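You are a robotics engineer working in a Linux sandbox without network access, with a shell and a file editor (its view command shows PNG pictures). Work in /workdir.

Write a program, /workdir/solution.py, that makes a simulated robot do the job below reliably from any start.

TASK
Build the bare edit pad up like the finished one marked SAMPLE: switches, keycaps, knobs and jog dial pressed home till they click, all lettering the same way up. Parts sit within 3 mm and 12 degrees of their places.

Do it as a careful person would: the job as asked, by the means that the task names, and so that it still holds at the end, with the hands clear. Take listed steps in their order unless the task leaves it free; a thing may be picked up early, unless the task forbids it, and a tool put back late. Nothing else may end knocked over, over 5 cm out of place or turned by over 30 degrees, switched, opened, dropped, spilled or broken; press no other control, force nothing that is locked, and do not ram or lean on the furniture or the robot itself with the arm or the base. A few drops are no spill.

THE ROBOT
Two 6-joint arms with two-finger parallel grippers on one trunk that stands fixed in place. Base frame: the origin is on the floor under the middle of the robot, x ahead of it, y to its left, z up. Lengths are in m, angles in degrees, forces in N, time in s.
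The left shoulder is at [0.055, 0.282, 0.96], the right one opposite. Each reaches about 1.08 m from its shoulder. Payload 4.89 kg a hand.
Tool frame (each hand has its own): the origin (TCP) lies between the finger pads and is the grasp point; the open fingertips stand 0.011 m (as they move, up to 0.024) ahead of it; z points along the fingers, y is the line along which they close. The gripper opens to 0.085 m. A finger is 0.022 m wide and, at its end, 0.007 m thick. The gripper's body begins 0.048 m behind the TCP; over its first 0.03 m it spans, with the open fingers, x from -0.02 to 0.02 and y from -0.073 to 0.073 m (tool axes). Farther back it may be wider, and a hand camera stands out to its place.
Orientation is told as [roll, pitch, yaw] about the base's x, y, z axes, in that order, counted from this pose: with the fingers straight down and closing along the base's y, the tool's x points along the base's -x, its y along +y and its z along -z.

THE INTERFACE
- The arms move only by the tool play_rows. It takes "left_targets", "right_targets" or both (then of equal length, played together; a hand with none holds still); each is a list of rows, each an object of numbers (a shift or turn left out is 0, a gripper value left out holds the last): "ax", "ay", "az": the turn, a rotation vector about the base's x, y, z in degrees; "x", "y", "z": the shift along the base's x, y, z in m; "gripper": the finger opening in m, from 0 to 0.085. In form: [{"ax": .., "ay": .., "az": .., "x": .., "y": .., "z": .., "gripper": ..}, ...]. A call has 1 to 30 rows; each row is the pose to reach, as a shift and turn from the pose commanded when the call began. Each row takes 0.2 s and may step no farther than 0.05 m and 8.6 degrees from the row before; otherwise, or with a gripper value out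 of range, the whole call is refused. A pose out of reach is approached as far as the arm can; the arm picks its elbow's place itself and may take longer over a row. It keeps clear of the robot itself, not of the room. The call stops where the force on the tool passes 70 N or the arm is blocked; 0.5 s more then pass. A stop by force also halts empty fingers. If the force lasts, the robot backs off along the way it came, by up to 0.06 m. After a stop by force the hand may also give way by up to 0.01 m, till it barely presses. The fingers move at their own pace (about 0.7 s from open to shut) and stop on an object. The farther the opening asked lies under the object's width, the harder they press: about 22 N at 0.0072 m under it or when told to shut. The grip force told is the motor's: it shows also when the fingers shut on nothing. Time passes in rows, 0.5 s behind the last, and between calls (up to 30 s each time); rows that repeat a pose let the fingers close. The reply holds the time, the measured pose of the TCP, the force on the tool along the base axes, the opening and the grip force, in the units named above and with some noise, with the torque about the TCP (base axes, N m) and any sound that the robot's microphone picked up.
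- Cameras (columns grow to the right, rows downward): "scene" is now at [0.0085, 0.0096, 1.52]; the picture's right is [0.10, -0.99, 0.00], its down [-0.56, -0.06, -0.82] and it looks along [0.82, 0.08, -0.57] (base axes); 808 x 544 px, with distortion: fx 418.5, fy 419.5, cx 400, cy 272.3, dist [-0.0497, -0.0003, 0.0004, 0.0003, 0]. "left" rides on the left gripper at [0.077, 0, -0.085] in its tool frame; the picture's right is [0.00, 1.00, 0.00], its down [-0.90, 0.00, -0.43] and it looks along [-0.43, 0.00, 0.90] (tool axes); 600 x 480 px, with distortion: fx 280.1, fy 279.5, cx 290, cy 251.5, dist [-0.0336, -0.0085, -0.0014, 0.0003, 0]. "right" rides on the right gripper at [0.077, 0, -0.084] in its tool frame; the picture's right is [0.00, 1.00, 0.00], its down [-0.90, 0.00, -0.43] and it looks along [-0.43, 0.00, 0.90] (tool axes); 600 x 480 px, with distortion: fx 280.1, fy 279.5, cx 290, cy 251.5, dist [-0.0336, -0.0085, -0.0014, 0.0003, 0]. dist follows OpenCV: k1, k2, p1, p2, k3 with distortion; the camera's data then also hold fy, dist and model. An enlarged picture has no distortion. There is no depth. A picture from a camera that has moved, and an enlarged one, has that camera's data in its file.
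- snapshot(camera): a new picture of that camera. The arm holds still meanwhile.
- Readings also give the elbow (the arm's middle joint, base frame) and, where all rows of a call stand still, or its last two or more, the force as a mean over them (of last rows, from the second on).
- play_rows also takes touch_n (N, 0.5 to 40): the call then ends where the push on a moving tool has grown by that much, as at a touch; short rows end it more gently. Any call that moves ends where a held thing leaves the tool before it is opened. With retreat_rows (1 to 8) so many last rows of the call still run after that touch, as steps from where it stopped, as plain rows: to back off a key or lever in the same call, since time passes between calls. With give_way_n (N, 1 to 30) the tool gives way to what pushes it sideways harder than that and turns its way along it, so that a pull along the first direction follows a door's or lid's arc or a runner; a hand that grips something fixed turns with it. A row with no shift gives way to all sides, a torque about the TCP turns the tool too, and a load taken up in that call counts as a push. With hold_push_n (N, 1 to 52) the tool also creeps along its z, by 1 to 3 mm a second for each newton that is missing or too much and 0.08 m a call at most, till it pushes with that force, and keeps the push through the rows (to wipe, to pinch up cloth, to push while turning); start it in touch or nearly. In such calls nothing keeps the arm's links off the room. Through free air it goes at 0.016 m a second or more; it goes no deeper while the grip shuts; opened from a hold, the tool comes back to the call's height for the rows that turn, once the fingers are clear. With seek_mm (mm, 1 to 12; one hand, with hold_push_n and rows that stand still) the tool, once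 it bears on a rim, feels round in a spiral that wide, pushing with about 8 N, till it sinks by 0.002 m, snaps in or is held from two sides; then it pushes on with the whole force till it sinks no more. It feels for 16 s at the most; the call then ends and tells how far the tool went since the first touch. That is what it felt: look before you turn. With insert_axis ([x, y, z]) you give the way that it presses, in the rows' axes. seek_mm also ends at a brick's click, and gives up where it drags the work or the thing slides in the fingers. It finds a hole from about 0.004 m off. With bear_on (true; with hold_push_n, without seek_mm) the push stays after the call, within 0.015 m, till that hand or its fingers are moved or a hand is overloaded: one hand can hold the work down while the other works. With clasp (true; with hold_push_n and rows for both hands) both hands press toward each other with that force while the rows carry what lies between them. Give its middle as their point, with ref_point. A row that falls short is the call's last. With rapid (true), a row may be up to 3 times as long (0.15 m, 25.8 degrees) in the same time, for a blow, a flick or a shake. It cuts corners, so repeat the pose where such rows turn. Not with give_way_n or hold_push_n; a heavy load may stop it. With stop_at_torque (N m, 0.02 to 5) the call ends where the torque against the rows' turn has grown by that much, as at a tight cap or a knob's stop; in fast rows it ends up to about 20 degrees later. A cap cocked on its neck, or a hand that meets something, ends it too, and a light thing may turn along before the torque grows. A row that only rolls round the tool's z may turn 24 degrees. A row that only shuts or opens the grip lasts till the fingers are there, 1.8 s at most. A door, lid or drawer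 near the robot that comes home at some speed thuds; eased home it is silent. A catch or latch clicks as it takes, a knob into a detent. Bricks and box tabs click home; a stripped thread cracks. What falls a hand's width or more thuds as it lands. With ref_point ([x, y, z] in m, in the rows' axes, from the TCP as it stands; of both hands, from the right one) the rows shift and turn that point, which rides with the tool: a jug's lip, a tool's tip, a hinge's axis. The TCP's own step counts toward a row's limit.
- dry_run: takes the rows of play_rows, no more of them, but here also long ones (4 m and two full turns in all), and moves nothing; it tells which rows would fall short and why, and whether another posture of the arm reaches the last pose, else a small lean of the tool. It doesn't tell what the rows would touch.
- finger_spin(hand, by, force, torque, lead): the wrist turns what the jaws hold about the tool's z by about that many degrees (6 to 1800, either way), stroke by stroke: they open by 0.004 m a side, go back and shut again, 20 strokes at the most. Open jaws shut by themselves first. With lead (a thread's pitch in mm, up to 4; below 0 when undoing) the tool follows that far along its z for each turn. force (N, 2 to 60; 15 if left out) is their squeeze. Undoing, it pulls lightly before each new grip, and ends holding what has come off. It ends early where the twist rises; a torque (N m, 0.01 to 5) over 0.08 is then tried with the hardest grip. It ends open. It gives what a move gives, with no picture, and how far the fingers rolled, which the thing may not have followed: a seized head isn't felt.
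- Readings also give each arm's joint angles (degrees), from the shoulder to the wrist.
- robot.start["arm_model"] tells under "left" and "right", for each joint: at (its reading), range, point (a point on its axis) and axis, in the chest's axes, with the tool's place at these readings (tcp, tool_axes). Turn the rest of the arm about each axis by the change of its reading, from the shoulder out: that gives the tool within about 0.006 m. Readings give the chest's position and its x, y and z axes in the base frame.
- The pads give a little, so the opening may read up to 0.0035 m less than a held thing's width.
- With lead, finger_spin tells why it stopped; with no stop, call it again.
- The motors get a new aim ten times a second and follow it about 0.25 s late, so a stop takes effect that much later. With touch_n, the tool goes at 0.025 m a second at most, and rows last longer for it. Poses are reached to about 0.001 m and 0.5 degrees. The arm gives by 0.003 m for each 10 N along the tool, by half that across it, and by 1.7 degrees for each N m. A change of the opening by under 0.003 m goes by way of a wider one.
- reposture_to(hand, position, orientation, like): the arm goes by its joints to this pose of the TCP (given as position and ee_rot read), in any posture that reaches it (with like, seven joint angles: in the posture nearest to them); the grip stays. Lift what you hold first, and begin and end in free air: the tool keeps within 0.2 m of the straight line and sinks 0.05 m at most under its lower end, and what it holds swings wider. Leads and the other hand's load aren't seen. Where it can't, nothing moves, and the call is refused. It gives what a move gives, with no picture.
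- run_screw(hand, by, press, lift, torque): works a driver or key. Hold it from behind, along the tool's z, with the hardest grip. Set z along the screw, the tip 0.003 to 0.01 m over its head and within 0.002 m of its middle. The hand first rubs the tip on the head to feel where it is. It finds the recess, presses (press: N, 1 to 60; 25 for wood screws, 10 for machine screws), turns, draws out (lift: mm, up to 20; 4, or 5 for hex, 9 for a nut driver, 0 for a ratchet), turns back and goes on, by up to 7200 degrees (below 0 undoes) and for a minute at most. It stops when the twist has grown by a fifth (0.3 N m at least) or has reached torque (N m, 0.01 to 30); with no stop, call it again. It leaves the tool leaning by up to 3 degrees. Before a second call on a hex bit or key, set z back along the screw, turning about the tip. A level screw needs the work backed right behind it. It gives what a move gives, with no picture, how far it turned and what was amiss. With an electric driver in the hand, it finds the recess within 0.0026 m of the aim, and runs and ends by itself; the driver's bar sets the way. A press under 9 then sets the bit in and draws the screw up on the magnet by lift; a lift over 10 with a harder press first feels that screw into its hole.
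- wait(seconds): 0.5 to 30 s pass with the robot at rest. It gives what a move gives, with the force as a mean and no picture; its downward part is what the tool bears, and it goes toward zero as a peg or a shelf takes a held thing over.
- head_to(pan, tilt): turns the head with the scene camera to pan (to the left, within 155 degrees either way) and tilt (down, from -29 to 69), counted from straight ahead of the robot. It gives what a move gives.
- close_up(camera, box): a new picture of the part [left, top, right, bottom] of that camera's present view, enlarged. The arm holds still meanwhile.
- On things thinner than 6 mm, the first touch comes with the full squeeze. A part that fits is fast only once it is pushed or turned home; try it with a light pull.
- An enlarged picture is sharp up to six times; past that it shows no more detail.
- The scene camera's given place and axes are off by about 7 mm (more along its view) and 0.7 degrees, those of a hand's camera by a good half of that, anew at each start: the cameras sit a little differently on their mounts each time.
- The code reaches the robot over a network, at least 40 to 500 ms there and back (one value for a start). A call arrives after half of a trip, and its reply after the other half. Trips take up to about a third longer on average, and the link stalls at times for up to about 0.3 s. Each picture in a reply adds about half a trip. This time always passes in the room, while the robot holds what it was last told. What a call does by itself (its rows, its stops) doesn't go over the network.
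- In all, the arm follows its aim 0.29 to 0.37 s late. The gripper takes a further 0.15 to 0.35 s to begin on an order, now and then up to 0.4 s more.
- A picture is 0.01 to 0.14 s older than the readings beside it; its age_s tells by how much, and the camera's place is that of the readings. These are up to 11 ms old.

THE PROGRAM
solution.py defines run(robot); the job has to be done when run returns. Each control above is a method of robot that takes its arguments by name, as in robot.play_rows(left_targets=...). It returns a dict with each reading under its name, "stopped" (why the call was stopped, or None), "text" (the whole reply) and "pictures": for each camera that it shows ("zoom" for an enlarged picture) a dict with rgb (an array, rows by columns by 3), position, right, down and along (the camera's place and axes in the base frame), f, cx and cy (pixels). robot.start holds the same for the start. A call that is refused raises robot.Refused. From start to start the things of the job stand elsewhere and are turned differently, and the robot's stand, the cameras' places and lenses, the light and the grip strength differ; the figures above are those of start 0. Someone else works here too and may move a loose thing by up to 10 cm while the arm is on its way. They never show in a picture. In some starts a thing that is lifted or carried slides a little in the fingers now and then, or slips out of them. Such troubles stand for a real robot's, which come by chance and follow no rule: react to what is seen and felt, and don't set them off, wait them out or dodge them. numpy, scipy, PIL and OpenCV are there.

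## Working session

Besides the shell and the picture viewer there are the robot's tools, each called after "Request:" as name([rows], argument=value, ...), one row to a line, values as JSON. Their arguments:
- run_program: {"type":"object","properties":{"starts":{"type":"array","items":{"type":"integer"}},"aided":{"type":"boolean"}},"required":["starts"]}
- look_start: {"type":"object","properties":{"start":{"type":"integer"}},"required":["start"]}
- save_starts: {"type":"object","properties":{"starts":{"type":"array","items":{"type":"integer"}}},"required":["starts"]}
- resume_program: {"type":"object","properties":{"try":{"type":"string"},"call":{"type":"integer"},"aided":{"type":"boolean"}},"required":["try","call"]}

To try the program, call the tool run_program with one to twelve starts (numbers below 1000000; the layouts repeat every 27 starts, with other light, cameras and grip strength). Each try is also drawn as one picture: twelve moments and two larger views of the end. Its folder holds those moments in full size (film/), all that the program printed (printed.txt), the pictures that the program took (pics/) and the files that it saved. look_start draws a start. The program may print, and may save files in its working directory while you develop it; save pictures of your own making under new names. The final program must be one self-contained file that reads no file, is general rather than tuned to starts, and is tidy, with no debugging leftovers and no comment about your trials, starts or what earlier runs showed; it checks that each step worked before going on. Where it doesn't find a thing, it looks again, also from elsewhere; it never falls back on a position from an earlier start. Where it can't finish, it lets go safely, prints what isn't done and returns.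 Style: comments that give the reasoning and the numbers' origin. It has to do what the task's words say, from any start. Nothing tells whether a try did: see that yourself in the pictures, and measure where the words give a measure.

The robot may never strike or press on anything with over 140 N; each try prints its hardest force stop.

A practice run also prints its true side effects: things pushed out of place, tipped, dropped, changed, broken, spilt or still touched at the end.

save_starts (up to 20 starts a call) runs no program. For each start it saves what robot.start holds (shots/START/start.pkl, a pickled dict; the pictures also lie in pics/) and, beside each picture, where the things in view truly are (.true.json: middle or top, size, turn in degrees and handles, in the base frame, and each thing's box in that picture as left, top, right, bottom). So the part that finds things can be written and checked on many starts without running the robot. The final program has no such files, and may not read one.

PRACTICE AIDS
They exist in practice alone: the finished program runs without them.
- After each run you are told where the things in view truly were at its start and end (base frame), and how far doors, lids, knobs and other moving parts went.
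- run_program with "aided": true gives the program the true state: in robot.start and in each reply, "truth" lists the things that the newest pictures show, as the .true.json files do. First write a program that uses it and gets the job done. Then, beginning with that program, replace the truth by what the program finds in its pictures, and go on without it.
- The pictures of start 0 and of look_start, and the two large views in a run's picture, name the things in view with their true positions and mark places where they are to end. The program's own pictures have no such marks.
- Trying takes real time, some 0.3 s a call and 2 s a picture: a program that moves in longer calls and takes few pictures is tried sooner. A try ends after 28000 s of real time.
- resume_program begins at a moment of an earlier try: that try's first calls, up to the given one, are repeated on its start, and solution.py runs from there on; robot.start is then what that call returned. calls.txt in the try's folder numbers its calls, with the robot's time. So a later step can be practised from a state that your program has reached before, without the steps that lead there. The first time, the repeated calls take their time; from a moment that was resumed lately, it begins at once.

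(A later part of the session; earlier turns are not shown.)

```bash
cd /workdir && cat src/c_view.py src/d_fit.py src/g_parts.py
```

```text
# ----------------------------------------------------------------------------
# Pictures
# ----------------------------------------------------------------------------

class View:
    """A picture with its camera. `mount_error` leads from the camera's given pose
    to its true one, `wood` is the desk's shade as this camera sees it, and
    `screens` are the corners of bodies that block the view."""

    def __init__(self, picture, mount_error=np.eye(4), wood=None, screens=()):
        self.wood = wood
        self.rgb = np.ascontiguousarray(picture["rgb"], np.uint8)
        axes = np.column_stack([picture[k] for k in ("right", "down", "along")])
        self.given = pose_of(picture["position"], Rotation.from_matrix(axes).as_matrix())
        self.pose = self.given @ mount_error
        self.focal = np.array([picture["f"], picture.get("fy", picture["f"])], float)
        self.centre = np.array([picture["cx"], picture["cy"]], float)
        self.dist = np.array(picture.get("dist", np.zeros(5)), float)
        self.size = np.array(self.rgb.shape[1::-1])
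        self.logs = log_picture(self.rgb, 1.0)
        self.unhidden = np.ones(self.rgb.shape[:2], np.uint8)
        for corners in screens:
            self.hide(corners)

    def hide(self, corners):
        if len(corners):
            outline = cv2.convexHull(self.project(corners).clip(-9999, 9999).astype(np.int32))
            cv2.fillConvexPoly(self.unhidden, outline, 0)
            cv2.polylines(self.unhidden, [outline], True, 0, 7)

    @property
    def eye(self):
        return self.pose[:3, 3]

    def scale_at(self, point):
        """Pixels per m at a point."""
        return self.focal[0] / ((point - self.eye) @ self.pose[:3, 2])

    def project(self, points):
        local = (points - self.eye) @ self.pose[:3, :3]
        flat = local[..., :2] / np.maximum(local[..., 2:], 1e-4)
        if self.dist.any():
            # The polynomial folds back outside the picture, hence the limit.
            k1, k2, p1, p2, k3 = self.dist
            flat = np.clip(flat, -4, 4)
            r2 = np.minimum((flat ** 2).sum(-1, keepdims=True), 2.5)
            tangential = np.array([p2, p1])
            flat = flat * (1 + r2 * (k1 + r2 * (k2 + r2 * k3))
                           + 2 * (flat @ tangential)[..., None]) + r2 * tangential
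        return self.centre + self.focal * flat

    def on_level(self, pixels, height):
        """Where the rays through pixels meet the level plane at a height."""
        flat = (np.reshape(pixels, (-1, 2)) - self.centre) / self.focal
        if self.dist.any():
            flat = cv2.undistortPoints(flat[:, None], np.eye(3), self.dist)[:, 0]
        rays = np.column_stack([flat, np.ones(len(flat))]) @ self.pose[:3, :3].T
        return self.eye + rays * (height - self.eye[2]) / np.minimum(rays[:, 2:], -1e-3)

    def shows(self, pixels):
        inside = np.clip(pixels, 3, self.size - 4)
        columns, rows = inside.astype(int).T
        return np.all(inside == pixels, axis=-1) & (self.unhidden[rows, columns] > 0)

    def sample(self, image, points):
        """An image of this view's size, read at a two-dimensional array of points."""
        pixels = self.project(points).astype(np.float32)
        return cv2.remap(image, pixels, None, cv2.INTER_LINEAR)

    @cached_property
    def shades(self):
        """Each pixel's two log colour ratios and its log brightness."""
        logs = np.log(cv2.GaussianBlur(self.rgb.astype(np.float32), (0, 0), 0.8) + 8)
        return np.dstack([logs[..., :2] - logs[..., 1:], logs.mean(-1)])

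    @cached_property
    def masks(self):
        """For each colour, and for the bare desk, how well each pixel fits it (0 to 1).
        Gloss and shade shift the brightness, so white, grey and black overlap."""
        shades = self.shades - self.wood
        hue, warmth, light = shades[..., :2], shades[..., 1], shades[..., 2]
        # Desk and greys lie on one line of hues; darker, redder woods lie beside it.
        on_line = [(0, 0), (-0.2, -0.42)]
        redness = hue @ np.float32([1, -0.45])
        nearest = np.argmin([norm(hue - np.float32(h)) for h in (*HUES.values(), *on_line)], 0)
        plain = (nearest >= len(HUES)) * ramp(redness, 0.14, 0.08)
        neutral = plain * ramp(warmth, -0.14, -0.24)
        masks = {name: nearest == number for number, name in enumerate(HUES)}
        masks["white"] = neutral * ramp(light, -0.45, -0.15)
        masks["grey"] = neutral * ramp(light, -0.85, -0.45)
        masks["black"] = np.maximum(neutral * ramp(light, -0.3, -0.95),
                                    plain * ramp(light, -0.65, -1.05))
        masks["desk"] = (abs(redness) < 0.075) & (abs(warmth - 0.04) < 0.21) & (light > -0.75)
        return {name: np.float32(mask * self.unhidden) for name, mask in masks.items()}


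# ----------------------------------------------------------------------------
# Fitting a shape's edges to pictures
# ----------------------------------------------------------------------------

FAINT = 0.02  # change of log brightness per pixel that wood grain and noise stay under


def log_picture(rgb, blur):
    """The offset keeps the grain of dark areas from looking like edges."""
    return cv2.GaussianBlur(np.log(rgb.astype(np.float32) + 25), (0, 0), blur)


def edge_pixels(view, shape, pose):
    """The shape's visible edge points, their pixels and the edges' normals there."""
    points, directions = shape.edges_seen(apply(inverse(pose), view.eye))
    pixels = view.project(apply(pose, points))
    along = unit(view.project(apply(pose, points + 0.1 * MM * directions)) - pixels)
    return points, pixels, along[:, ::-1] * [-1, 1]


def edge_scores(view, shape, poses, offsets, slack):
    """How well the picture bears out each pose at each offset. An edge counts if
    one of its direction lies within `slack` of it."""
    shrink = min(1.0, 1.5 / (slack * view.scale_at(poses[0][:3, 3])))
    small = cv2.resize(view.rgb, None, fx=shrink, fy=shrink, interpolation=cv2.INTER_AREA)
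    dv, du = np.gradient(log_picture(small, 0.7), axis=(0, 1))
    bins = 12
    across = np.array([norm(du * np.cos(a) + dv * np.sin(a))
                       for a in np.arange(bins) * np.pi / bins])
    across = (across - np.roll(across, bins // 2, axis=0)).clip(0)
    evidence = ndimage.maximum_filter(across / (across + 2 * FAINT), (1, 3, 3))
    # What is hidden or outside the picture speaks neither for nor against a pose.
    evidence = ndimage.gaussian_filter(evidence, (0, 0.8, 0.8)) - 0.3
    evidence *= cv2.resize(view.unhidden, small.shape[1::-1])
    evidence = np.pad(evidence, ((0, 0), (1, 1), (1, 1)))

    scores = []
    for pose in poses:
        points, _, normals = edge_pixels(view, shape, pose)
        thin = slice(None, None, len(points) // 250 + 1)
        slot = np.round(np.arctan2(*normals[thin].T[::-1]) * bins / np.pi).astype(int) % bins
        pixels = (view.project(apply(pose, points[thin]) + offsets[:, None]) + 0.5) * shrink + 1
        pixels = pixels.clip(0, np.array(evidence.shape[:0:-1]) - 1).astype(int)
        scores.append(evidence[slot, pixels[..., 1], pixels[..., 0]].mean(1))
    return np.array(scores)


def search(views, shape, poses, reach, step):
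    """Slides each pose to where it fits best within `reach`; gives (score, pose)."""
    offsets = grid(reach, step)
    scores = np.mean([edge_scores(view, shape, poses, offsets, step) for view in views], 0)
    return [(row.max(), shifted(pose, offsets[row.argmax()])) for row, pose in zip(scores, poses)]


def best_of(scored):
    return max(scored, key=lambda pair: pair[0])


def nearest_edges(view, shape, pose, reach):
    """For each visible edge point: the point, its normal in the picture, the way
    (pixels) along it to the likeliest edge, and how clear that edge is (0 to 1)."""
    points, pixels, normals = edge_pixels(view, shape, pose)
    reach = max(reach * view.scale_at(pose[:3, 3]), 1.2)
    seen = view.shows(pixels)
    points, pixels, normals = points[seen], pixels[seen], normals[seen]
    if not len(points):
        return points, normals, np.zeros(0), np.zeros(0)
    steps = np.arange(-round(4 * reach) - 2, round(4 * reach) + 3) * 0.5
    lines = (pixels[:, None] + steps[:, None] * normals[:, None]).astype(np.float32)
    slope = norm(np.gradient(cv2.remap(view.logs, lines, None, cv2.INTER_CUBIC,
                                       borderMode=cv2.BORDER_REPLICATE), 0.5, axis=1))
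    before, here, after = slope[:, :-2], slope[:, 1:-1], slope[:, 2:]
    clarity = here ** 2 / (here ** 2 + FAINT ** 2) * (here > before) * (here >= after)
    liking = clarity * here ** 0.3 * np.exp(-0.5 * (steps[1:-1] / reach) ** 2)
    peak = np.arange(len(points)), liking.argmax(1)
    bend = np.minimum(before[peak] - 2 * here[peak] + after[peak], -1e-9)
    ways = steps[1:-1][peak[1]] + np.clip(0.25 * (before[peak] - after[peak]) / bend, -0.3, 0.3)
    return points, normals, ways, clarity[peak]


def agreement(view, shape, pose, slack=0.3 * MM):
    """The share of the shape's visible edges that the picture shows in place."""
    _, _, ways, clarity = nearest_edges(view, shape, pose, slack)
    slack = max(slack * view.scale_at(pose[:3, 3]), 1.0)
    return (clarity * np.exp(-0.5 * (ways / slack) ** 2)).sum() / max(len(ways), 30)


def colour_agreement(view, shape, pose):
    """The share of the shape's visible faces that have their colour in the picture."""
    faces = shape.faces[shape.in_sight(shape.faces[:, :3], apply(inverse(pose), view.eye))]
    fitting = sum(view.sample(view.masks[COLOURS[int(colour)]],
                              apply(pose, faces[None, faces[:, 3] == colour, :3])).sum()
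                  for colour in np.unique(faces[:, 3]))
    return fitting / max(len(faces), 1)


def refine(views, shape, pose, slides=(X, Y), turns=(UP,), reach=1.0 * MM):
    """Draws a nearly right pose onto the pictures' edges, moving it only along
    `slides` and about `turns`. The reach narrows as the fit closes in."""
    radius = norm(shape.edges[:, :3]).max()

    def moved(x):  # all unknowns in mm, a turn as the way of the shape's rim
        spin = np.degrees(x[len(slides):] * MM / radius) @ np.reshape(turns, (-1, 3))
        return pose_of(pose[:3, 3] + x[:len(slides)] @ np.array(slides) * MM,
                       turn(spin) @ pose[:3, :3])

    nudges = np.eye(len(slides) + len(turns)) * 0.1
    for near in np.geomspace(reach, 0.25 * MM, 6):
        stiffness, pull = np.eye(len(nudges)) * 0.02, np.zeros(len(nudges))
        for view in views:
            points, normals, ways, clarity = nearest_edges(view, shape, pose, near)
            per_mm = view.scale_at(pose[:3, 3]) * MM
            pixels = view.project(apply(pose, points))
            rates = np.array([((view.project(apply(moved(x), points)) - pixels) * normals).sum(1)
                              for x in nudges]) / (0.1 * per_mm)
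            weights = clarity / (1 + (ways / max(near / MM * per_mm, 1.0)) ** 2)
            stiffness += (rates * weights) @ rates.T
            pull += (rates * weights) @ ways / per_mm
        pose = moved(np.linalg.solve(stiffness, pull))
    return pose


# ----------------------------------------------------------------------------
# Finding loose parts
# ----------------------------------------------------------------------------

SURE_FIT, FAIR_FIT = 0.72, 0.58  # qualities of a fit; a wrong shape stays under the second
UPRIGHT = 10                     # a part tilted less than this stands on its foot


def ring_mean(layer, inner, outer):
    """The mean of a map in a ring round each cell; radii in cells."""
    ticks = np.arange(-int(outer), int(outer) + 1)
    distance = np.hypot(ticks, ticks[:, None])
    ring = np.float32((distance >= inner) & (distance <= outer))
    return cv2.filter2D(np.float32(layer), -1, ring / ring.sum())


def likeness(layers, kind, cell):
    """How far each cell of colour maps has the part's colours within the part's
    size and not beyond it (1 for a perfect match)."""
    radius = kind.width / 2 / cell
    total = 0
    for colour, share in kind.colours.items():
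        excess = (ring_mean(layers[colour], 0, radius)
                  - 2 * ring_mean(layers[colour], 1.8 * radius, 2.4 * radius))
        total = total + 0.8 * np.minimum(excess, share) + 0.2 * excess
    return total / sum(kind.colours.values())


def locate(views, kind, guess, heights):
    """The place near `guess`, at one of the heights, that has the part's colours
    in all views; gives (likeness, place)."""
    ticks = np.arange(-75, 76, 1.5) * MM
    offsets = lattice(ticks, ticks, [0]).reshape(len(ticks), len(ticks), 3)
    found = []
    for height in heights:
        points = offsets + [guess[0], guess[1], height]
        scores = np.mean([likeness({c: view.sample(view.masks[c], points) for c in kind.colours},
                                   kind, 1.5 * MM) for view in views], 0)
        peak = np.argmax(scores - ramp(norm(offsets), 15 * MM, 60 * MM))
        found.append((scores.flat[peak], points.reshape(-1, 3)[peak]))
    return best_of(found)


def fit_quality(views, shape, pose):
    return np.mean([0.7 * agreement(view, shape, pose) + 0.3 * colour_agreement(view, shape, pose)
                    for view in views])


def fit_lying(views, shape, tilt, symmetry, ground):
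    """The best pose of a part that lies with about this tilt over a point of the
    ground; gives (quality, pose)."""
    poses = [shifted(shape.resting(turn(UP * yaw) @ turn(Y * tilt)), ground)
             for yaw in np.arange(0, min(symmetry, 90) if tilt % 180 == 0 else 360, 7.5)]
    scored = [(score + 0.3 * colour_agreement(views[0], shape, pose), pose)
              for score, pose in search(views, shape, poses, 7 * MM, 0.7 * MM)]
    fits = []
    for _, pose in sorted(scored, key=lambda pair: -pair[0])[:3]:
        level = refine(views, shape, pose)
        free = refine(views, shape, level, (X, Y, UP), (X, Y, UP), 1.5 * MM)
        # With three more unknowns the free fit always gains a little.
        fits += [(fit_quality(views, shape, level), level),
                 (fit_quality(views, shape, free) - 0.06, free)]
    return best_of(fits)


def fit_part(views, kind, middle, desk_height):
    """A part's pose from two views; gives (quality, pose). Most parts stand on the
    desk, so other heights and tilts are tried only if that fits poorly."""
    shape = kind.shape
    fits = []
    for tilt in (0, *kind.tipped, 25, 55, 115):
        below = middle[2] - apply(shape.resting(turn(Y * tilt)), shape.middle)[2]
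        for ground in [desk_height] + [below] * int(below > desk_height + 4 * MM):
            fits.append(fit_lying(views, shape, tilt, kind.symmetry, np.r_[middle[:2], ground]))
            if fits[-1][0] > SURE_FIT:
                return fits[-1]
    return best_of(fits)
```

```bash
cd /workdir && cat src/e_pad.py src/f_sample.py src/h_desk.py
```

```text
# ----------------------------------------------------------------------------
# Finding the bare pad, and calibrating a camera on its sockets
# ----------------------------------------------------------------------------

BARE = pad_shape(seats_for([]))
HALF_TURN = pose_of(2 * SOCKETS.mean(0), turn(UP * 180))  # leaves the sockets' pattern as it is


def dark_squares(view):
    """Middles and sides of the dark patches that would be squares if they lay
    level, as they would measure 1 m below the camera."""
    grey = cv2.GaussianBlur(cv2.cvtColor(view.rgb, cv2.COLOR_RGB2GRAY), (0, 0), 0.7)
    found = []
    for level in np.geomspace(8, 200, 26):
        outlines, _ = cv2.findContours((grey < level).astype(np.uint8), cv2.RETR_LIST,
                                       cv2.CHAIN_APPROX_NONE)
        for outline in outlines:
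            if not 80 < -cv2.contourArea(outline, oriented=True) < 20000:
                continue
            flat = view.on_level(outline, view.eye[2] - 1)[:, :2].astype(np.float32) / MM
            sides = cv2.minAreaRect(flat)[1]
            moments = cv2.moments(flat)
            if min(sides) > 0.82 * max(sides) and moments["m00"] > 0.86 * np.prod(sides):
                middle = np.array([moments["m10"], moments["m01"]]) / moments["m00"]
                found.append(np.r_[middle, np.sqrt(moments["m00"])] * MM)
    # A square shows at many grey levels: keep the median of its outlines.
    found, squares = np.reshape(found, (-1, 3)), []
    while len(found):
        same = norm(found[:, :2] - found[0, :2]) < 0.3 * found[0, 2]
        squares.append(np.median(found[same], axis=0))
        found = found[~same]
    return np.reshape(squares, (-1, 3))


def find_sockets(view):
    """The bare pad's pose from the pattern of its sockets, and the pixel of each
    socket that shows (by its number); or None. The pattern's apparent size gives
    the height. It looks alike after a half turn, which the caller has to settle."""
    squares = dark_squares(view)
    if len(squares) < 6:
        return None
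    spots = squares[:, :2] @ [1, 1j]
    pattern = SOCKETS[:, :2] @ [1, 1j]
    best = None
    for (a, b), ends in itertools.product(itertools.permutations(range(len(spots)), 2),
                                          ((0, 3), (1, 2))):
        factor = (spots[b] - spots[a]) / (pattern[ends[1]] - pattern[ends[0]])
        if not 12 * MM < squares[a, 2] / abs(factor) < 17 * MM:
            continue
        expected = spots[a] + factor * (pattern - pattern[ends[0]])
        misses = np.abs(expected[:, None] - spots) / abs(factor)
        cost = np.minimum(misses.min(1), 2 * MM).sum()
        seen = misses.min(1) < 2 * MM
        if seen.sum() >= 7 and (best is None or cost < best[0]):
            best = cost, np.flatnonzero(seen), spots[misses.argmin(1)[seen]]
    if best is None:
        return None
    _, numbers, spots = best
    factor, origin = np.polyfit(pattern[numbers], spots, 1)
    below = view.eye[2] - 1
    place = view.eye + ([origin.real, origin.imag, below] - view.eye) / abs(factor)
    pixels = view.project(np.column_stack([spots.real, spots.imag, np.full(len(spots), below)]))
    return pose_of(place, turn(UP * np.angle(factor, deg=True))), dict(zip(numbers, pixels))


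def half_turned(pad, sockets):
    """The other reading of the same pattern of sockets."""
    return pad @ HALF_TURN, {len(SOCKETS) - 1 - n: pixel for n, pixel in sockets.items()}


def solve_mount(sightings, pad, pad_spread):
    """The camera's mount error and the pad's pose that explain the sockets in
    several views at once, and the worst miss left (m). `pad_spread` tells how well
    the pad's x, y, z (mm) and turn are known already."""
    def unpack(x):
        return (pose_of(x[:3] * MM, turn(x[3:6])),
                pad @ pose_of(x[6:9] * MM, turn(UP * x[9])))

    def misses(x):
        mount_error, pose = unpack(x)
        rows = []
        for view, sockets in sightings:
            view.pose = view.given @ mount_error
            expected = view.project(apply(pose, SOCKETS[list(sockets)]))
            rows.append((expected - list(sockets.values())) / view.scale_at(pose[:3, 3]))
        return np.concatenate(rows).ravel() / MM

    # A faint pull toward the given mount, scaled by its stated error.
    spread = np.r_[4, 4, 4, 0.4, 0.4, 0.4, pad_spread]
    x = least_squares(lambda x: np.r_[misses(x), 0.05 * x / spread], np.zeros(10),
                      loss="soft_l1", f_scale=0.15).x
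    return (*unpack(x), np.abs(misses(x)).max() * MM)


def wood_shade(view, pad):
    """The desk's shade: the median of a band round the pad, which is mostly bare."""
    band = grid(0.15, 5 * MM)
    band = band[(np.abs(band[:, :2]) > CASE.corners.max(0)[:2] + 10 * MM).any(1)]
    pixels = view.project(apply(pad, band - UP * PAD_HEIGHT))
    columns, rows = pixels[view.shows(pixels)].astype(int).T
    return np.median(view.shades[rows, columns], axis=0)


# ----------------------------------------------------------------------------
# Reading the sample
# ----------------------------------------------------------------------------

BLANK = keycap("grey")
FINISHED = pad_shape(seats_for([BLANK] * len(SOCKETS), done=True))


def coloured_blobs(view):
    """Pixel, size and hue number of each compact patch of a strong colour."""
    blobs = []
    for number, hue in enumerate(HUES):
        mask = cv2.morphologyEx(np.uint8(view.masks[hue]), cv2.MORPH_OPEN, np.ones((3, 3)))
        for outline in cv2.findContours(mask, cv2.RETR_EXTERNAL, cv2.CHAIN_APPROX_NONE)[0]:
            moments = cv2.moments(cv2.convexHull(outline))
            sides = cv2.minAreaRect(outline)[1]
            if moments["m00"] > 150 and min(sides) > 0.5 * max(sides):
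                blobs.append([moments["m10"] / moments["m00"], moments["m01"] / moments["m00"],
                              np.sqrt(moments["m00"]), number])
    return np.reshape(blobs, (-1, 4))


def sample_poses(view):
    """The poses of a finished pad that would put its keycaps on the picture's best
    two-by-four pattern of coloured patches. Such a flat pattern leaves a half
    turn and the sense of the tilt open."""
    blobs = coloured_blobs(view)
    pixels, sizes, patterns = blobs[:, :2], blobs[:, 2], []
    for a, b in itertools.permutations(range(len(blobs)), 2):
        along = pixels[b] - pixels[a]
        if not 0.8 < norm(along) / sizes[a] < 1.7:
            continue
        for down in pixels - pixels[a]:
            steps = np.column_stack([along, down])
            if not 0.8 < np.linalg.det(steps) / (along @ along) < 2.4:
                continue
            exact = np.linalg.solve(steps, (pixels - pixels[a]).T).T
            misses = norm(exact - exact.round())
            for first in range(3):
                column, row = (exact.round() + [first, 0]).astype(int).T
                fits = (misses < 0.25) & np.isin(column, range(4)) & np.isin(row, range(2))
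                hues = len(set(blobs[fits, 3]))
                if hues >= 5:
                    patterns.append((hues - abs(unit(along) @ unit(down)),
                                     (column + 4 * row)[fits], pixels[fits]))
    if not patterns:
        return []
    _, numbers, pixels = best_of(patterns)
    _, turns, places, _ = cv2.solvePnPGeneric(
        SOCKETS[numbers], (pixels - view.centre) / view.focal, np.eye(3), view.dist,
        flags=cv2.SOLVEPNP_IPPE)
    to_top = pose_of(-UP * BLANK.home - BLANK.shape.middle)
    poses = [view.pose @ pose_of(place.ravel(), turn(np.degrees(spin.ravel()))) @ to_top
             for spin, place in zip(turns, places) if np.isfinite(spin).all()]
    return poses + [pose @ HALF_TURN for pose in poses]


def fit_sample(view):
    """The sample's pose, or None if the picture doesn't show it clearly."""
    fits = [(0, None)]
    for pose in sample_poses(view):
        for reach in (4 * MM, 2 * MM):
            pose = refine([view], FINISHED, pose, (X, Y, UP), (X, Y, UP), reach)
        fits.append((agreement(view, FINISHED, pose), pose))
    score, pose = best_of(fits)
    return pose if score > 0.5 else None


def cap_top(view, image, pose, half_width, half_height):
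    """A keycap's top (half sizes in mm) as seen from straight above."""
    across, up = np.meshgrid(np.arange(-half_width, half_width, 0.15) * MM,
                             np.arange(half_height, -half_height, -0.15) * MM)
    top = np.dstack([across, up, np.full_like(up, 2 * BLANK.shape.middle[2])])
    return view.sample(image, apply(pose, top))


def read_keycaps(view, sample):
    """Colour and lettering of the sample's keycaps, in the order of the sockets."""
    keycaps = []
    for place in SOCKETS:
        pose = sample @ pose_of(place + UP * BLANK.home)
        colour = max((*HUES, "white", "black"),
                     key=lambda name: cap_top(view, view.masks[name], pose, 6.5, 6.5).mean())
        keycaps.append(keycap(colour, cap_top(view, view.logs, pose, 6.6, 3.5)))
    return keycaps


def lettering_match(view, kind, pose):
    """How well a keycap's top correlates with the sample's, which was seen less sharply."""
    top = cv2.GaussianBlur(cap_top(view, view.logs, pose, 7.8, 4.7), (0, 0), 2)
    return cv2.matchTemplate(top, kind.lettering, cv2.TM_CCOEFF_NORMED).max()


def lettering_up(views, kind, pose):
    """Of a keycap's four quarter turns, the one whose lettering reads most like
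    the sample's; gives (correlation, pose)."""
    return best_of((np.mean([lettering_match(view, kind, turned) for view in views]), turned)
                   for turned in (spun(pose, angle) for angle in range(0, 360, 90)))


# ----------------------------------------------------------------------------
# The map of the desk
# ----------------------------------------------------------------------------

def top_of(planes, pose, cells):
    """How far a convex body reaches over each point; 0 where it isn't over it."""
    normals = planes[:, :3] @ pose[:3, :3].T
    outside = (cells - pose[:3, 3]) @ normals.T + planes[:, 3]
    rate = normals[:, 2] + 1e-9
    crossing = -outside / rate
    top = crossing[..., rate > 0].min(-1)
    return top.clip(0) * (top > crossing[..., rate < 0].max(-1))


class Desk:
    """For each cell of the desk round the pad, the colours lately seen there and a
    limit to how high anything there can stand. The cameras give no depth, but a ray
    that ends on bare desk has passed through free air."""
    CELL = 3 * MM
    LEVELS = np.array([0, 4, 8, 12, 17, 23, 30, 40, 52, 66, 82, 100, 125, 150]) * MM
    PART_MIDDLE = 8 * MM

    def __init__(self, pad):
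        xs, ys = np.arange(-0.3, 0.3, self.CELL), np.arange(-0.63, 0.63, self.CELL)
        self.cells = lattice(pad[0, 3] + xs, pad[1, 3] + ys, [0]).reshape(len(xs), len(ys), 3)
        self.set_height(pad)
        self.limits = np.full(self.cells.shape[:2], self.LEVELS[-1], np.float32)
        self.inland = np.zeros_like(self.limits)  # the distance behind the desk's front edge
        self.looks = np.zeros_like(self.limits)
        self.layers = {colour: np.zeros_like(self.limits) for colour in COLOURS}

    def set_height(self, pad):
        self.height = self.cells[..., 2] = pad[2, 3] - PAD_HEIGHT

    def add(self, view, pad):
        bare = cv2.erode(view.masks["desk"], np.ones((2, 2)))
        # What covers the desk where nothing known is in the line of sight is new.
        new = view.sample(view.unhidden - view.masks["desk"], self.cells) > 0.99
        for level in self.LEVELS[1:]:
            way = (view.eye - self.cells) * level / (view.eye[2] - self.height)
            index = np.float32((self.cells + way - self.cells[0, 0]) / self.CELL)
            new &= cv2.remap(self.limits, index[..., 1], index[..., 0], cv2.INTER_NEAREST) < level
        new = ndimage.binary_dilation(ndimage.binary_erosion(new), iterations=3)
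        self.limits[new] = self.limits[new].clip(PAD_HEIGHT)
        for level in self.LEVELS[:-1]:
            open_cells = np.nonzero(self.limits > level)
            pixels = view.project(self.cells[open_cells] + UP * (level + 2 * MM))
            free = ndimage.map_coordinates(bare, pixels.T[::-1], order=1) > 0.99
            self.limits[tuple(index[free] for index in open_cells)] = level

        ground = top_of(CASE.planes[0], pad, self.cells)[..., None]
        pixels = np.float32(view.project(self.cells + UP * (ground + self.PART_MIDDLE)))
        seen = cv2.remap(view.unhidden, pixels, None, cv2.INTER_NEAREST)
        self.looks += seen
        weight = seen / self.looks.clip(1, 2.5)
        for colour, layer in self.layers.items():
            mask = cv2.blur(view.masks[colour], (3, 3))
            layer += weight * (cv2.remap(mask, pixels, None, cv2.INTER_LINEAR) - layer)

    def find_edge(self):
        """The front of the largest stretch of bare desk. From the head the desk's
        front face looks like some 27 mm more of its top."""
        labels, _ = ndimage.label(ndimage.binary_opening(self.limits == 0, iterations=2))
        bare = np.uint8(labels == np.bincount(labels[labels > 0], minlength=1).argmax())
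        cv2.fillConvexPoly(bare, cv2.convexHull(cv2.findNonZero(bare)), 1)
        self.inland = np.where(bare.any(0), bare.cumsum(0) * self.CELL - 27 * MM, 0)

    def likely_places(self, kind):
        """(score, place) of the patches that have the part's colours and size; a
        patch with bare desk round it counts for more."""
        radius = kind.width / 2 / self.CELL
        taken = (self.limits > 0) & (self.inland > -15 * MM)
        scores = likeness({c: self.layers[c] * taken for c in kind.colours}, kind, self.CELL)
        scores *= 1 - 0.6 * ring_mean(taken, radius + 4, radius + 7)
        peaks = (scores == ndimage.maximum_filter(scores, int(2 * radius) | 1)) & (scores > 0.08)
        return list(zip(scores[peaks], self.cells[peaks] + UP * self.PART_MIDDLE))

    def free_spots(self, kind, near, count=60):
        """Places on bare desk with room for a part and the fingers, nearest first."""
        bare = (self.limits == 0) & (self.inland > 20 * MM)
        room = ndimage.distance_transform_edt(bare) * self.CELL
        spots = self.cells[::7, ::7][room[::7, ::7] > kind.width / 2 + 20 * MM]
        return spots[np.argsort(norm(spots - near))[:count]]


class Relief:
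    """The desk's limits on a finer grid, with bodies of known shape in their true
    form. `known` and `left_out` are lists of (shape, pose)."""
    FINER = 3
    CELL = Desk.CELL / FINER

    def __init__(self, desk, known, left_out=()):
        self.origin = desk.cells[0, 0] - (X + Y) * self.CELL * (self.FINER // 2)
        self.heights = np.kron(desk.limits * (desk.inland >= 0),
                               np.ones((self.FINER, self.FINER), np.float32))
        # The limits are loose round a body, where no camera sees its foot.
        for shape, pose in (*known, *left_out):
            outline = cv2.convexHull(self.index(apply(pose, shape.corners))[:, ::-1].copy())
            cv2.fillConvexPoly(self.heights, outline, 0)
            cv2.polylines(self.heights, [outline], True, 0, round(12 * MM / self.CELL))
        for shape, pose in known:
            for hull, planes in zip(shape.hulls, shape.planes):
                corners = self.index(apply(pose, hull))
                window = tuple(map(slice, corners.min(0), corners.max(0) + 1))
                rows, columns = np.mgrid[window] * self.CELL
                cells = self.origin + rows[..., None] * X + columns[..., None] * Y
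                self.heights[window] = np.maximum(self.heights[window], top_of(planes, pose, cells))
        self.widened = cv2.dilate(self.heights, np.ones((21, 21)))

    def index(self, points):
        index = np.rint((points - self.origin)[..., :2] / self.CELL).astype(np.int32)
        return index.clip(0, np.int32(self.heights.shape) - 1)

    def depths(self, points, widened=False):
        """How deep points lie in the relief, or in the relief widened by 10 mm."""
        index = self.index(points)
        heights = self.widened if widened else self.heights
        return self.origin[2] + heights[index[..., 0], index[..., 1]] - points[..., 2]
```

```bash
cd /workdir && cat src/i_arm.py src/j_plan.py
```

```text
# ----------------------------------------------------------------------------
# The robot's cameras and arms
# ----------------------------------------------------------------------------

class Mishap(Exception):
    """A step didn't work out; the caller looks again and tries anew."""


class Camera:
    def __init__(self, robot, name):
        self.robot, self.name = robot, name
        self.mount_error = np.eye(4)
        self.wood = None
        self.frame = View(robot.start["pictures"][name])  # a whole picture, to aim close-ups

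    def view_of(self, picture):
        return View(picture, self.mount_error, self.wood)

    def get_ready(self):
        self.frame.pose = self.frame.given @ self.mount_error

    def snapshot(self):
        self.get_ready()
        self.frame = self.view_of(self.robot.snapshot(camera=self.name)["pictures"][self.name])
        return self.frame

    def close_up(self, point, width):
        """An enlarged picture that is about `width` wide at the point."""
        self.get_ready()
        size = self.frame.size
        half = size * np.clip(width * self.frame.scale_at(point) / size[0], 1 / 6, 0.95) / 2
        middle = np.clip(self.frame.project(point), half, size - half)
        box = np.r_[middle - half, middle + half].round(1).tolist()
        return self.view_of(self.robot.close_up(camera=self.name, box=box)["pictures"]["zoom"])


class HandCamera(Camera):
    def __init__(self, robot, arm):
        super().__init__(robot, arm.side)
        self.arm = arm
        self.mount = inverse(arm.tool) @ self.frame.given

    def view_of(self, picture):
        # A picture's own position carries an offset in the base frame that no mount
        # error can stand for, so the place is taken from the tool's reading.
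        axes = np.column_stack([picture[k] for k in ("right", "down", "along")])
        place = self.arm.tool[:3, 3] - axes @ inverse(self.mount)[:3, 3]
        return View({**picture, "position": place}, self.mount_error, self.wood,
                    [apply(self.arm.tool, corners) for corners in hand_screens(self.arm.gap)])

    def get_ready(self):
        self.arm.come_to_rest()
        self.frame.pose = self.arm.tool @ self.mount @ self.mount_error


FINGER_HALF_WIDTH = 11 * MM


def fingertip(gap):
    """How far the fingertips stand ahead of the TCP; they swing forward as they shut."""
    return np.interp(gap / MM, [16, 30, 45, 60, 85], [24, 23.4, 21.7, 19.1, 11]) * MM


def both_sides(points, gap):
    """Points given in mm from the middle of one finger's inner tip edge, for both
    fingers and in the tool's frame."""
    points = points * MM + [0, gap / 2, fingertip(gap)]
    return [points, points * [1, -1, 1]]


def hand_screens(gap):
    """The corners of the fingers, knuckles and palm, which hide things from the camera."""
    return (both_sides(lattice([-12, 12], [0, 15], [0.5, -45]), gap)
            + both_sides(np.vstack([lattice([-21, 21], [0, 36], [-40]),
                                    lattice([-21, 21], [0, 66], [-95])]), gap)
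            + [lattice([-38, 38], [-45, 45], [-85, -62]) * MM])


def hand_points(gap):
    """Points on the fingers, and farther apart on knuckles, camera, body and wrist."""
    across = np.linspace(-11, 11, 5)
    fingers = np.vstack([lattice(across, [0, 7], [0]), lattice(across, [0, 13], [-7, -20, -35])])
    rims = [np.column_stack([radius * np.cos(np.arange(10) * np.pi / 5),
                             radius * np.sin(np.arange(10) * np.pi / 5), np.full(10, z)]) * MM
            for radius, z in ((38, -76), (38, -120), (45, -170), (60, -240))]
    rest = [*both_sides(lattice([-18, 0, 18], [14, 32], [-45, -65]), gap), *rims,
            lattice([-18, 18], [-66, -48, 48, 66], [-68]) * MM,
            lattice([55, 75, 92], [-15, 15], [-72, -100]) * MM]
    return np.vstack(both_sides(fingers, gap)), np.vstack(rest)


class Arm:
    # From the arm model: the wrist's bend lies 0.242 m behind the TCP, 0.1 m from
    # the forearm's end and 0.134 m beside the arm's plane. Upper arm and forearm
    # stretch to 0.817 m and the wrist rolls by 175 degrees; both keep a reserve.
    HAND, LINK, BESIDE, STRETCH, ROLL = 0.242, 0.1, 0.134, 0.808, 168
    ROW_SHIFT, ROW_TURN, ROWS = 0.045, 8.0, 30

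    def __init__(self, robot, side):
        self.robot, self.side = robot, side
        self.base = np.add(robot.start["chest position"],
                           robot.start["arm_model"][side]["point"][0])
        self.outward = np.sign(self.base[1])
        # Beside the trunk it is out of the head camera's view and the other arm's way.
        self.parking = pose_of(self.base + [0.36, 0.14 * self.outward, 0.06], DOWNWARD)
        self.note(robot.start)
        self.aim = self.tool
        self.at_rest = True

    def note(self, reply):
        rotation = Rotation.from_euler("xyz", reply[self.side + "_ee_rot"], degrees=True)
        self.tool = pose_of(reply[self.side + "_position"], rotation.as_matrix() @ DOWNWARD)
        self.gap = reply[self.side + "_finger_gap"]
        return reply

    def come_to_rest(self):
        if not self.at_rest:
            self.note(self.robot.wait(seconds=0.5))
            self.at_rest = True

    def posture(self, poses):
        """How far the arm is stretched, and the wrist's roll, at poses of the tool."""
        ahead, across = poses[..., :3, 2], poses[..., :3, 0]
        wrist = poses[..., :3, 3] - self.HAND * ahead - self.base
        beside = -self.outward * self.BESIDE
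        pan = (np.arctan2(wrist[..., 1], wrist[..., 0])
               - np.arcsin(np.clip(beside / norm(wrist[..., :2]), -1, 1)))[..., None]
        sideways = np.cos(pan) * Y - np.sin(pan) * X
        link = unit(np.cross(ahead, sideways))
        roll = np.arctan2((np.cross(link, across) * ahead).sum(-1), -(link * across).sum(-1))
        return norm(wrist - self.LINK * link - beside * sideways), np.degrees(roll)

    def effort(self, poses):
        """A cost for each pose: endless out of reach, and rising near the limits."""
        stretch, roll = self.posture(poses)
        cost = ramp(stretch, self.STRETCH - 0.02, self.STRETCH) + ramp(abs(roll), 150, self.ROLL)
        return np.where((stretch < self.STRETCH) & (abs(roll) < self.ROLL), 0.5 * cost, np.inf)

    def way_between(self, start, goal):
        """Poses one row apart. The hand goes round the way that its wrist allows."""
        ends = []
        for pose in (start, goal):
            ahead = pose[:3, 2]
            lean = unit(np.cross(-UP, ahead)) * angle_between(-UP, ahead)
            yaw = heading(-turn(-lean) @ pose[:3, 0])
            roll = self.posture(pose)[1]
            ends.append(np.r_[pose[:3, 3], lean, roll + wrap(yaw - roll)])
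        span = ends[1] - ends[0]
        turning = norm(span[3:6]) + abs(span[6])
        rows = int(max(norm(span[:3]) / self.ROW_SHIFT, turning / self.ROW_TURN)) + 1
        return [pose_of(e[:3], turn(e[3:6]) @ turn(UP * e[6]) @ DOWNWARD)
                for e in np.linspace(*ends, rows + 1)[1:]]

    def drawn_in(self, pose):
        """The pose, moved toward the shoulder as far as it takes to reach it."""
        inward = unit((self.base - pose[:3, 3]) * [1, 1, 0])
        for _ in range(40):
            if self.posture(pose)[0] <= self.STRETCH:
                break
            pose = shifted(pose, 5 * MM * inward)
        return pose

    def play(self, poses, gap=None, **options):
        """Plays poses as rows; gives the last reply. It ends where a call is stopped."""
        for first in range(0, len(poses), self.ROWS):
            batch = poses[first:first + self.ROWS]
            rows = [dict(zip(("x", "y", "z", "ax", "ay", "az"),
                             np.r_[pose[:3, 3] - self.aim[:3, 3],
                                   turn_of(pose[:3, :3] @ self.aim[:3, :3].T)].tolist()),
                         **({} if gap is None else {"gripper": float(gap)}))
                    for pose in batch]
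            reply = self.note(self.robot.play_rows(**{self.side + "_targets": rows}, **options))
            self.at_rest = False
            if reply["stopped"] or norm(self.tool[:3, 3] - batch[-1][:3, 3]) > 15 * MM:
                self.aim = self.tool
                break
            self.aim = batch[-1]
        return reply

    def move(self, goal, gap=None, **options):
        return self.play(self.way_between(self.aim, goal), gap, **options)

    def settle(self, goal):
        """Friction leaves the arm a few mm short of its aim; this makes up for it."""
        for _ in range(4):
            if norm((goal - self.tool)[:3, 3] * [1, 1, 0.7]) < 0.35 * MM:
                break
            self.aim = self.tool
            self.move(goal)
        self.aim = goal

    def set_gap(self, gap):
        return self.play([self.aim] * 2, gap)


# ----------------------------------------------------------------------------
# Choosing grasps, and places to look from. Costs have no unit; as a yardstick,
# setting a part down to grasp it anew costs DETOUR.
# ----------------------------------------------------------------------------

DETOUR = 3.0
HOVER = 35 * MM       # from here the camera sees past the fingers what lies under them
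OPENING = 7 * MM      # the fingers open by this much more than the part is wide
TIP_CLEARANCE = 1.5 * MM


def clash(relief, poses, gap, margin=0.0):
    """A cost for how far the hand would reach into things at each pose. It is soft,
    because the relief is only a limit to what may be there."""
    fingers, rest = (points @ np.swapaxes(poses[..., :3, :3], -1, -2) + poses[..., None, :3, 3]
                     for points in hand_points(gap))
    bulk = ramp(relief.depths(rest, widened=True) + margin, -8 * MM, 25 * MM)
    return (100 * ramp(relief.depths(fingers) + margin, 0, 5 * MM).mean(-1)
            + 6 * bulk.max(-1) + 40 * bulk.mean(-1))


def working_cost(arm, relief, poses, kind):
    """The cost of coming straight down to each pose to grip or let go of a part."""
    cost = arm.effort(poses) + arm.effort(pose_of(UP * (HOVER + kind.stroke)) @ poses)
    possible = np.isfinite(cost)
    cost[possible] += clash(relief, poses[possible], kind.width + OPENING)
    return cost


def finger_hold(kind, lean, tilts, clearance, play):
    """The tool's pose in the part's frame when it leans about the line along which
    it closes, and a cost for a poor hold. The fingers cover as much of the flank as
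    they can, yet clear the ground with the part lying at each of the `tilts`. They
    may sit off the middle by `play`."""
    axes = turn(Y * lean) @ DOWNWARD
    across, _, ahead = axes.T
    half, foot, top = kind.flank
    flank = lattice(np.linspace(-half, half, 13), [0], np.linspace(foot, top, 9)) * MM
    holds = []
    for shift in np.linspace(-play, play, 9):
        tip = flank.mean(0) + shift * across
        spares = [(tip @ up - FINGER_HALF_WIDTH * abs(across @ up)
                   - (kind.shape.corners @ up).min() - clearance) / -(ahead @ up)
                  for up in (turn(Y * tilt)[2] for tilt in tilts)]
        tip = tip + min(*spares, 12 * MM) * ahead
        inside = np.minimum((tip - flank) @ ahead, FINGER_HALF_WIDTH - abs((flank - tip) @ across))
        holds.append((ramp(inside, 0, 1 * MM).mean() - 5 * abs(shift), tip))
    cover, tip = best_of(holds)
    return pose_of(tip - fingertip(kind.width) * ahead, axes), 20 * max(0.55 - cover, 0)


@dataclass
class Grasp:
    arm: Arm
    hold: np.ndarray             # the tool's pose in the part's frame
    spots: np.ndarray = None     # poses on the desk for the part; None if it goes to its seat
    outlook: np.ndarray = None   # the cost still to come from each of them


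def seat_poses(pad, seat):
    return np.array([pad @ pose_of(seat.foot, turn(UP * angle))
                     for angle in range(0, 360, seat.kind.symmetry)])


def best_target(arm, relief, kind, hold, targets, outlook, start):
    """The cheapest of several poses for a held part; gives (cost, pose). Rolling
    the wrist from the tool's pose `start` only breaks ties."""
    poses = targets @ hold
    rolling = abs(arm.posture(poses)[1] - arm.posture(start)[1])
    costs = working_cost(arm, relief, poses, kind) + outlook + rolling / 500
    return costs.min(), targets[costs.argmin()]


def seating_grasps(arms, relief, pad, seat):
    """(cost, grasp) for each way to hold a part that can press it home."""
    kind, targets, found = seat.kind, seat_poses(pad, seat), []
    # A switch sinks into the pad, and the fingers must stay above that.
    clearance = max(TIP_CLEARANCE, 0.8 * MM - kind.home)
    for lean in range(-36, 37, 3):
        hold, weakness = finger_hold(kind, lean, [0], clearance, 2 * MM)
        holds = np.array([pose_of(axes=turn(UP * angle)) @ hold
                          for angle in range(0, 360, kind.grip_step)])
        for arm in arms:
            costs = working_cost(arm, relief, targets[0] @ holds, kind)
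            if kind.symmetry == kind.grip_step:
                costs[:] = costs.min()
            found += [(cost + weakness + (lean / kind.easy_lean) ** 2, Grasp(arm, each))
                      for cost, each in zip(costs, holds) if np.isfinite(cost)]
    return sorted(found, key=lambda pair: pair[0])


def shifting_grasps(arms, relief, kind, pose, spots, seating):
    """(cost, grasp) for each way to set a part down where it can be grasped better.
    A tipped part is turned about the line between the fingers: upright, nearly so
    (it then settles on its foot), or from upside down onto its side."""
    upright = np.array([pose_of(spot, turn(UP * yaw))
                        for spot in spots for yaw in range(0, 360, 30)])
    outlook = np.min([cost + working_cost(grasp.arm, relief, upright @ grasp.hold, kind)
                      for cost, grasp in seating[:24]], axis=0)
    outlook += 2 * norm(upright[:, :3, 3] - pose[:3, 3])
    found = []
    for angle in range(0, 360, max(kind.grip_step, 30)):
        frame = pose_of(axes=turn(UP * angle))
        up = (pose @ frame)[2, :3]
        tilt = np.degrees(np.arctan2(-up[0], up[2]))
        askew = (up[1] / 0.15) ** 2  # the fingers should close along a level line
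        endings = ([(0, 0)] + [(20, 2)] * int(abs(tilt) > 45) + [(90, 8)] * int(abs(tilt) > 115))
        for (left, penalty), slant in itertools.product(endings, range(-60, 61, 5)):
            left, lean = np.copysign(left, tilt), slant - tilt
            if abs(lean + left) > 60 or abs(up[1]) > 0.5:
                continue
            hold, weakness = finger_hold(kind, lean, [tilt, left], TIP_CLEARANCE, 8 * MM)
            lying = kind.shape.resting(turn(frame[:3, 1] * left))
            cost = DETOUR + penalty + weakness + askew + (slant ** 2 + (lean + left) ** 2) / 40 ** 2
            found += [(cost, Grasp(arm, frame @ hold, upright @ lying, outlook)) for arm in arms]
    return found


def cheapest_grasp(options, relief, kind, pose, seated):
    """Adds to each option the cost of gripping the part where it lies and of the
    way on; gives the best (cost, grasp)."""
    best = np.inf, None
    for cost, grasp in sorted(options, key=lambda pair: pair[0]):
        if cost >= best[0]:
            break
        arm, start = grasp.arm, pose @ grasp.hold
        cost += working_cost(arm, relief, start[None], kind)[0]
        cost += norm((start - arm.aim)[:3, 3]) + abs(arm.posture(start)[1]) / 1000
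        if cost < best[0] and grasp.spots is not None:
            cost += best_target(arm, relief, kind, grasp.hold, grasp.spots, grasp.outlook, start)[0]
        if cost < best[0]:
            best = cost, grasp
    return best


def viewpoint(arm, relief, point, distance, other_eyes=(), wish=None):
    """A pose from which the hand's camera sees a point well above the fingers, from
    another side than `other_eyes`; gives (cost, pose). `wish` is a yaw and lean to
    keep near; without it the view is as steep, and the turn as small, as may be."""
    outward = unit((point - arm.base) * [1, 1, 0])
    camera = arm.camera.mount[:3, 3]
    sight = unit(np.array([-0.28, 0, 1]))  # in the tool's frame; the fingers begin at -0.55
    yaws, leans, swings, farther = lattice(range(-150, 151, 25), range(-10, 51, 10),
                                           (-15, 0, 15), (1, 1.2, 1.45, 1.8)).T
    axes = (turn(np.outer(leans, np.cross(outward, UP)) + np.outer(swings, outward))
            @ turn(np.outer(yaws + heading(outward), UP)) @ DOWNWARD)
    rays = axes @ sight
    poses = np.tile(np.eye(4), (len(axes), 1, 1))
    poses[:, :3, :3] = axes
    poses[:, :3, 3] = point - rays * (distance * farther)[:, None] - axes @ camera
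    costs = arm.effort(poses) + clash(relief, poses, 0.06, margin=20 * MM) + 3 * (farther - 1)
    on_ray = point - rays[:, None] * np.arange(0.04, 0.16, 0.01)[:, None]
    costs += 3 * (relief.depths(on_ray) > 0).any(1)
    if wish:
        costs += ((yaws - wish[0]) / 40) ** 2 + ((leans - wish[1]) / 20) ** 2 + (swings / 20) ** 2
    else:
        rolling = abs(arm.posture(poses)[1] - arm.posture(arm.aim)[1])
        costs += 6 * (1 + rays[:, 2]) + rolling / 150 + (leans ** 2 + swings ** 2) / 50 ** 2
    for eye in other_eyes:
        costs += 4 * ramp(norm(rays - unit(point - eye)), 0.45, 0.1)
    return costs.min(), poses[costs.argmin()]
```

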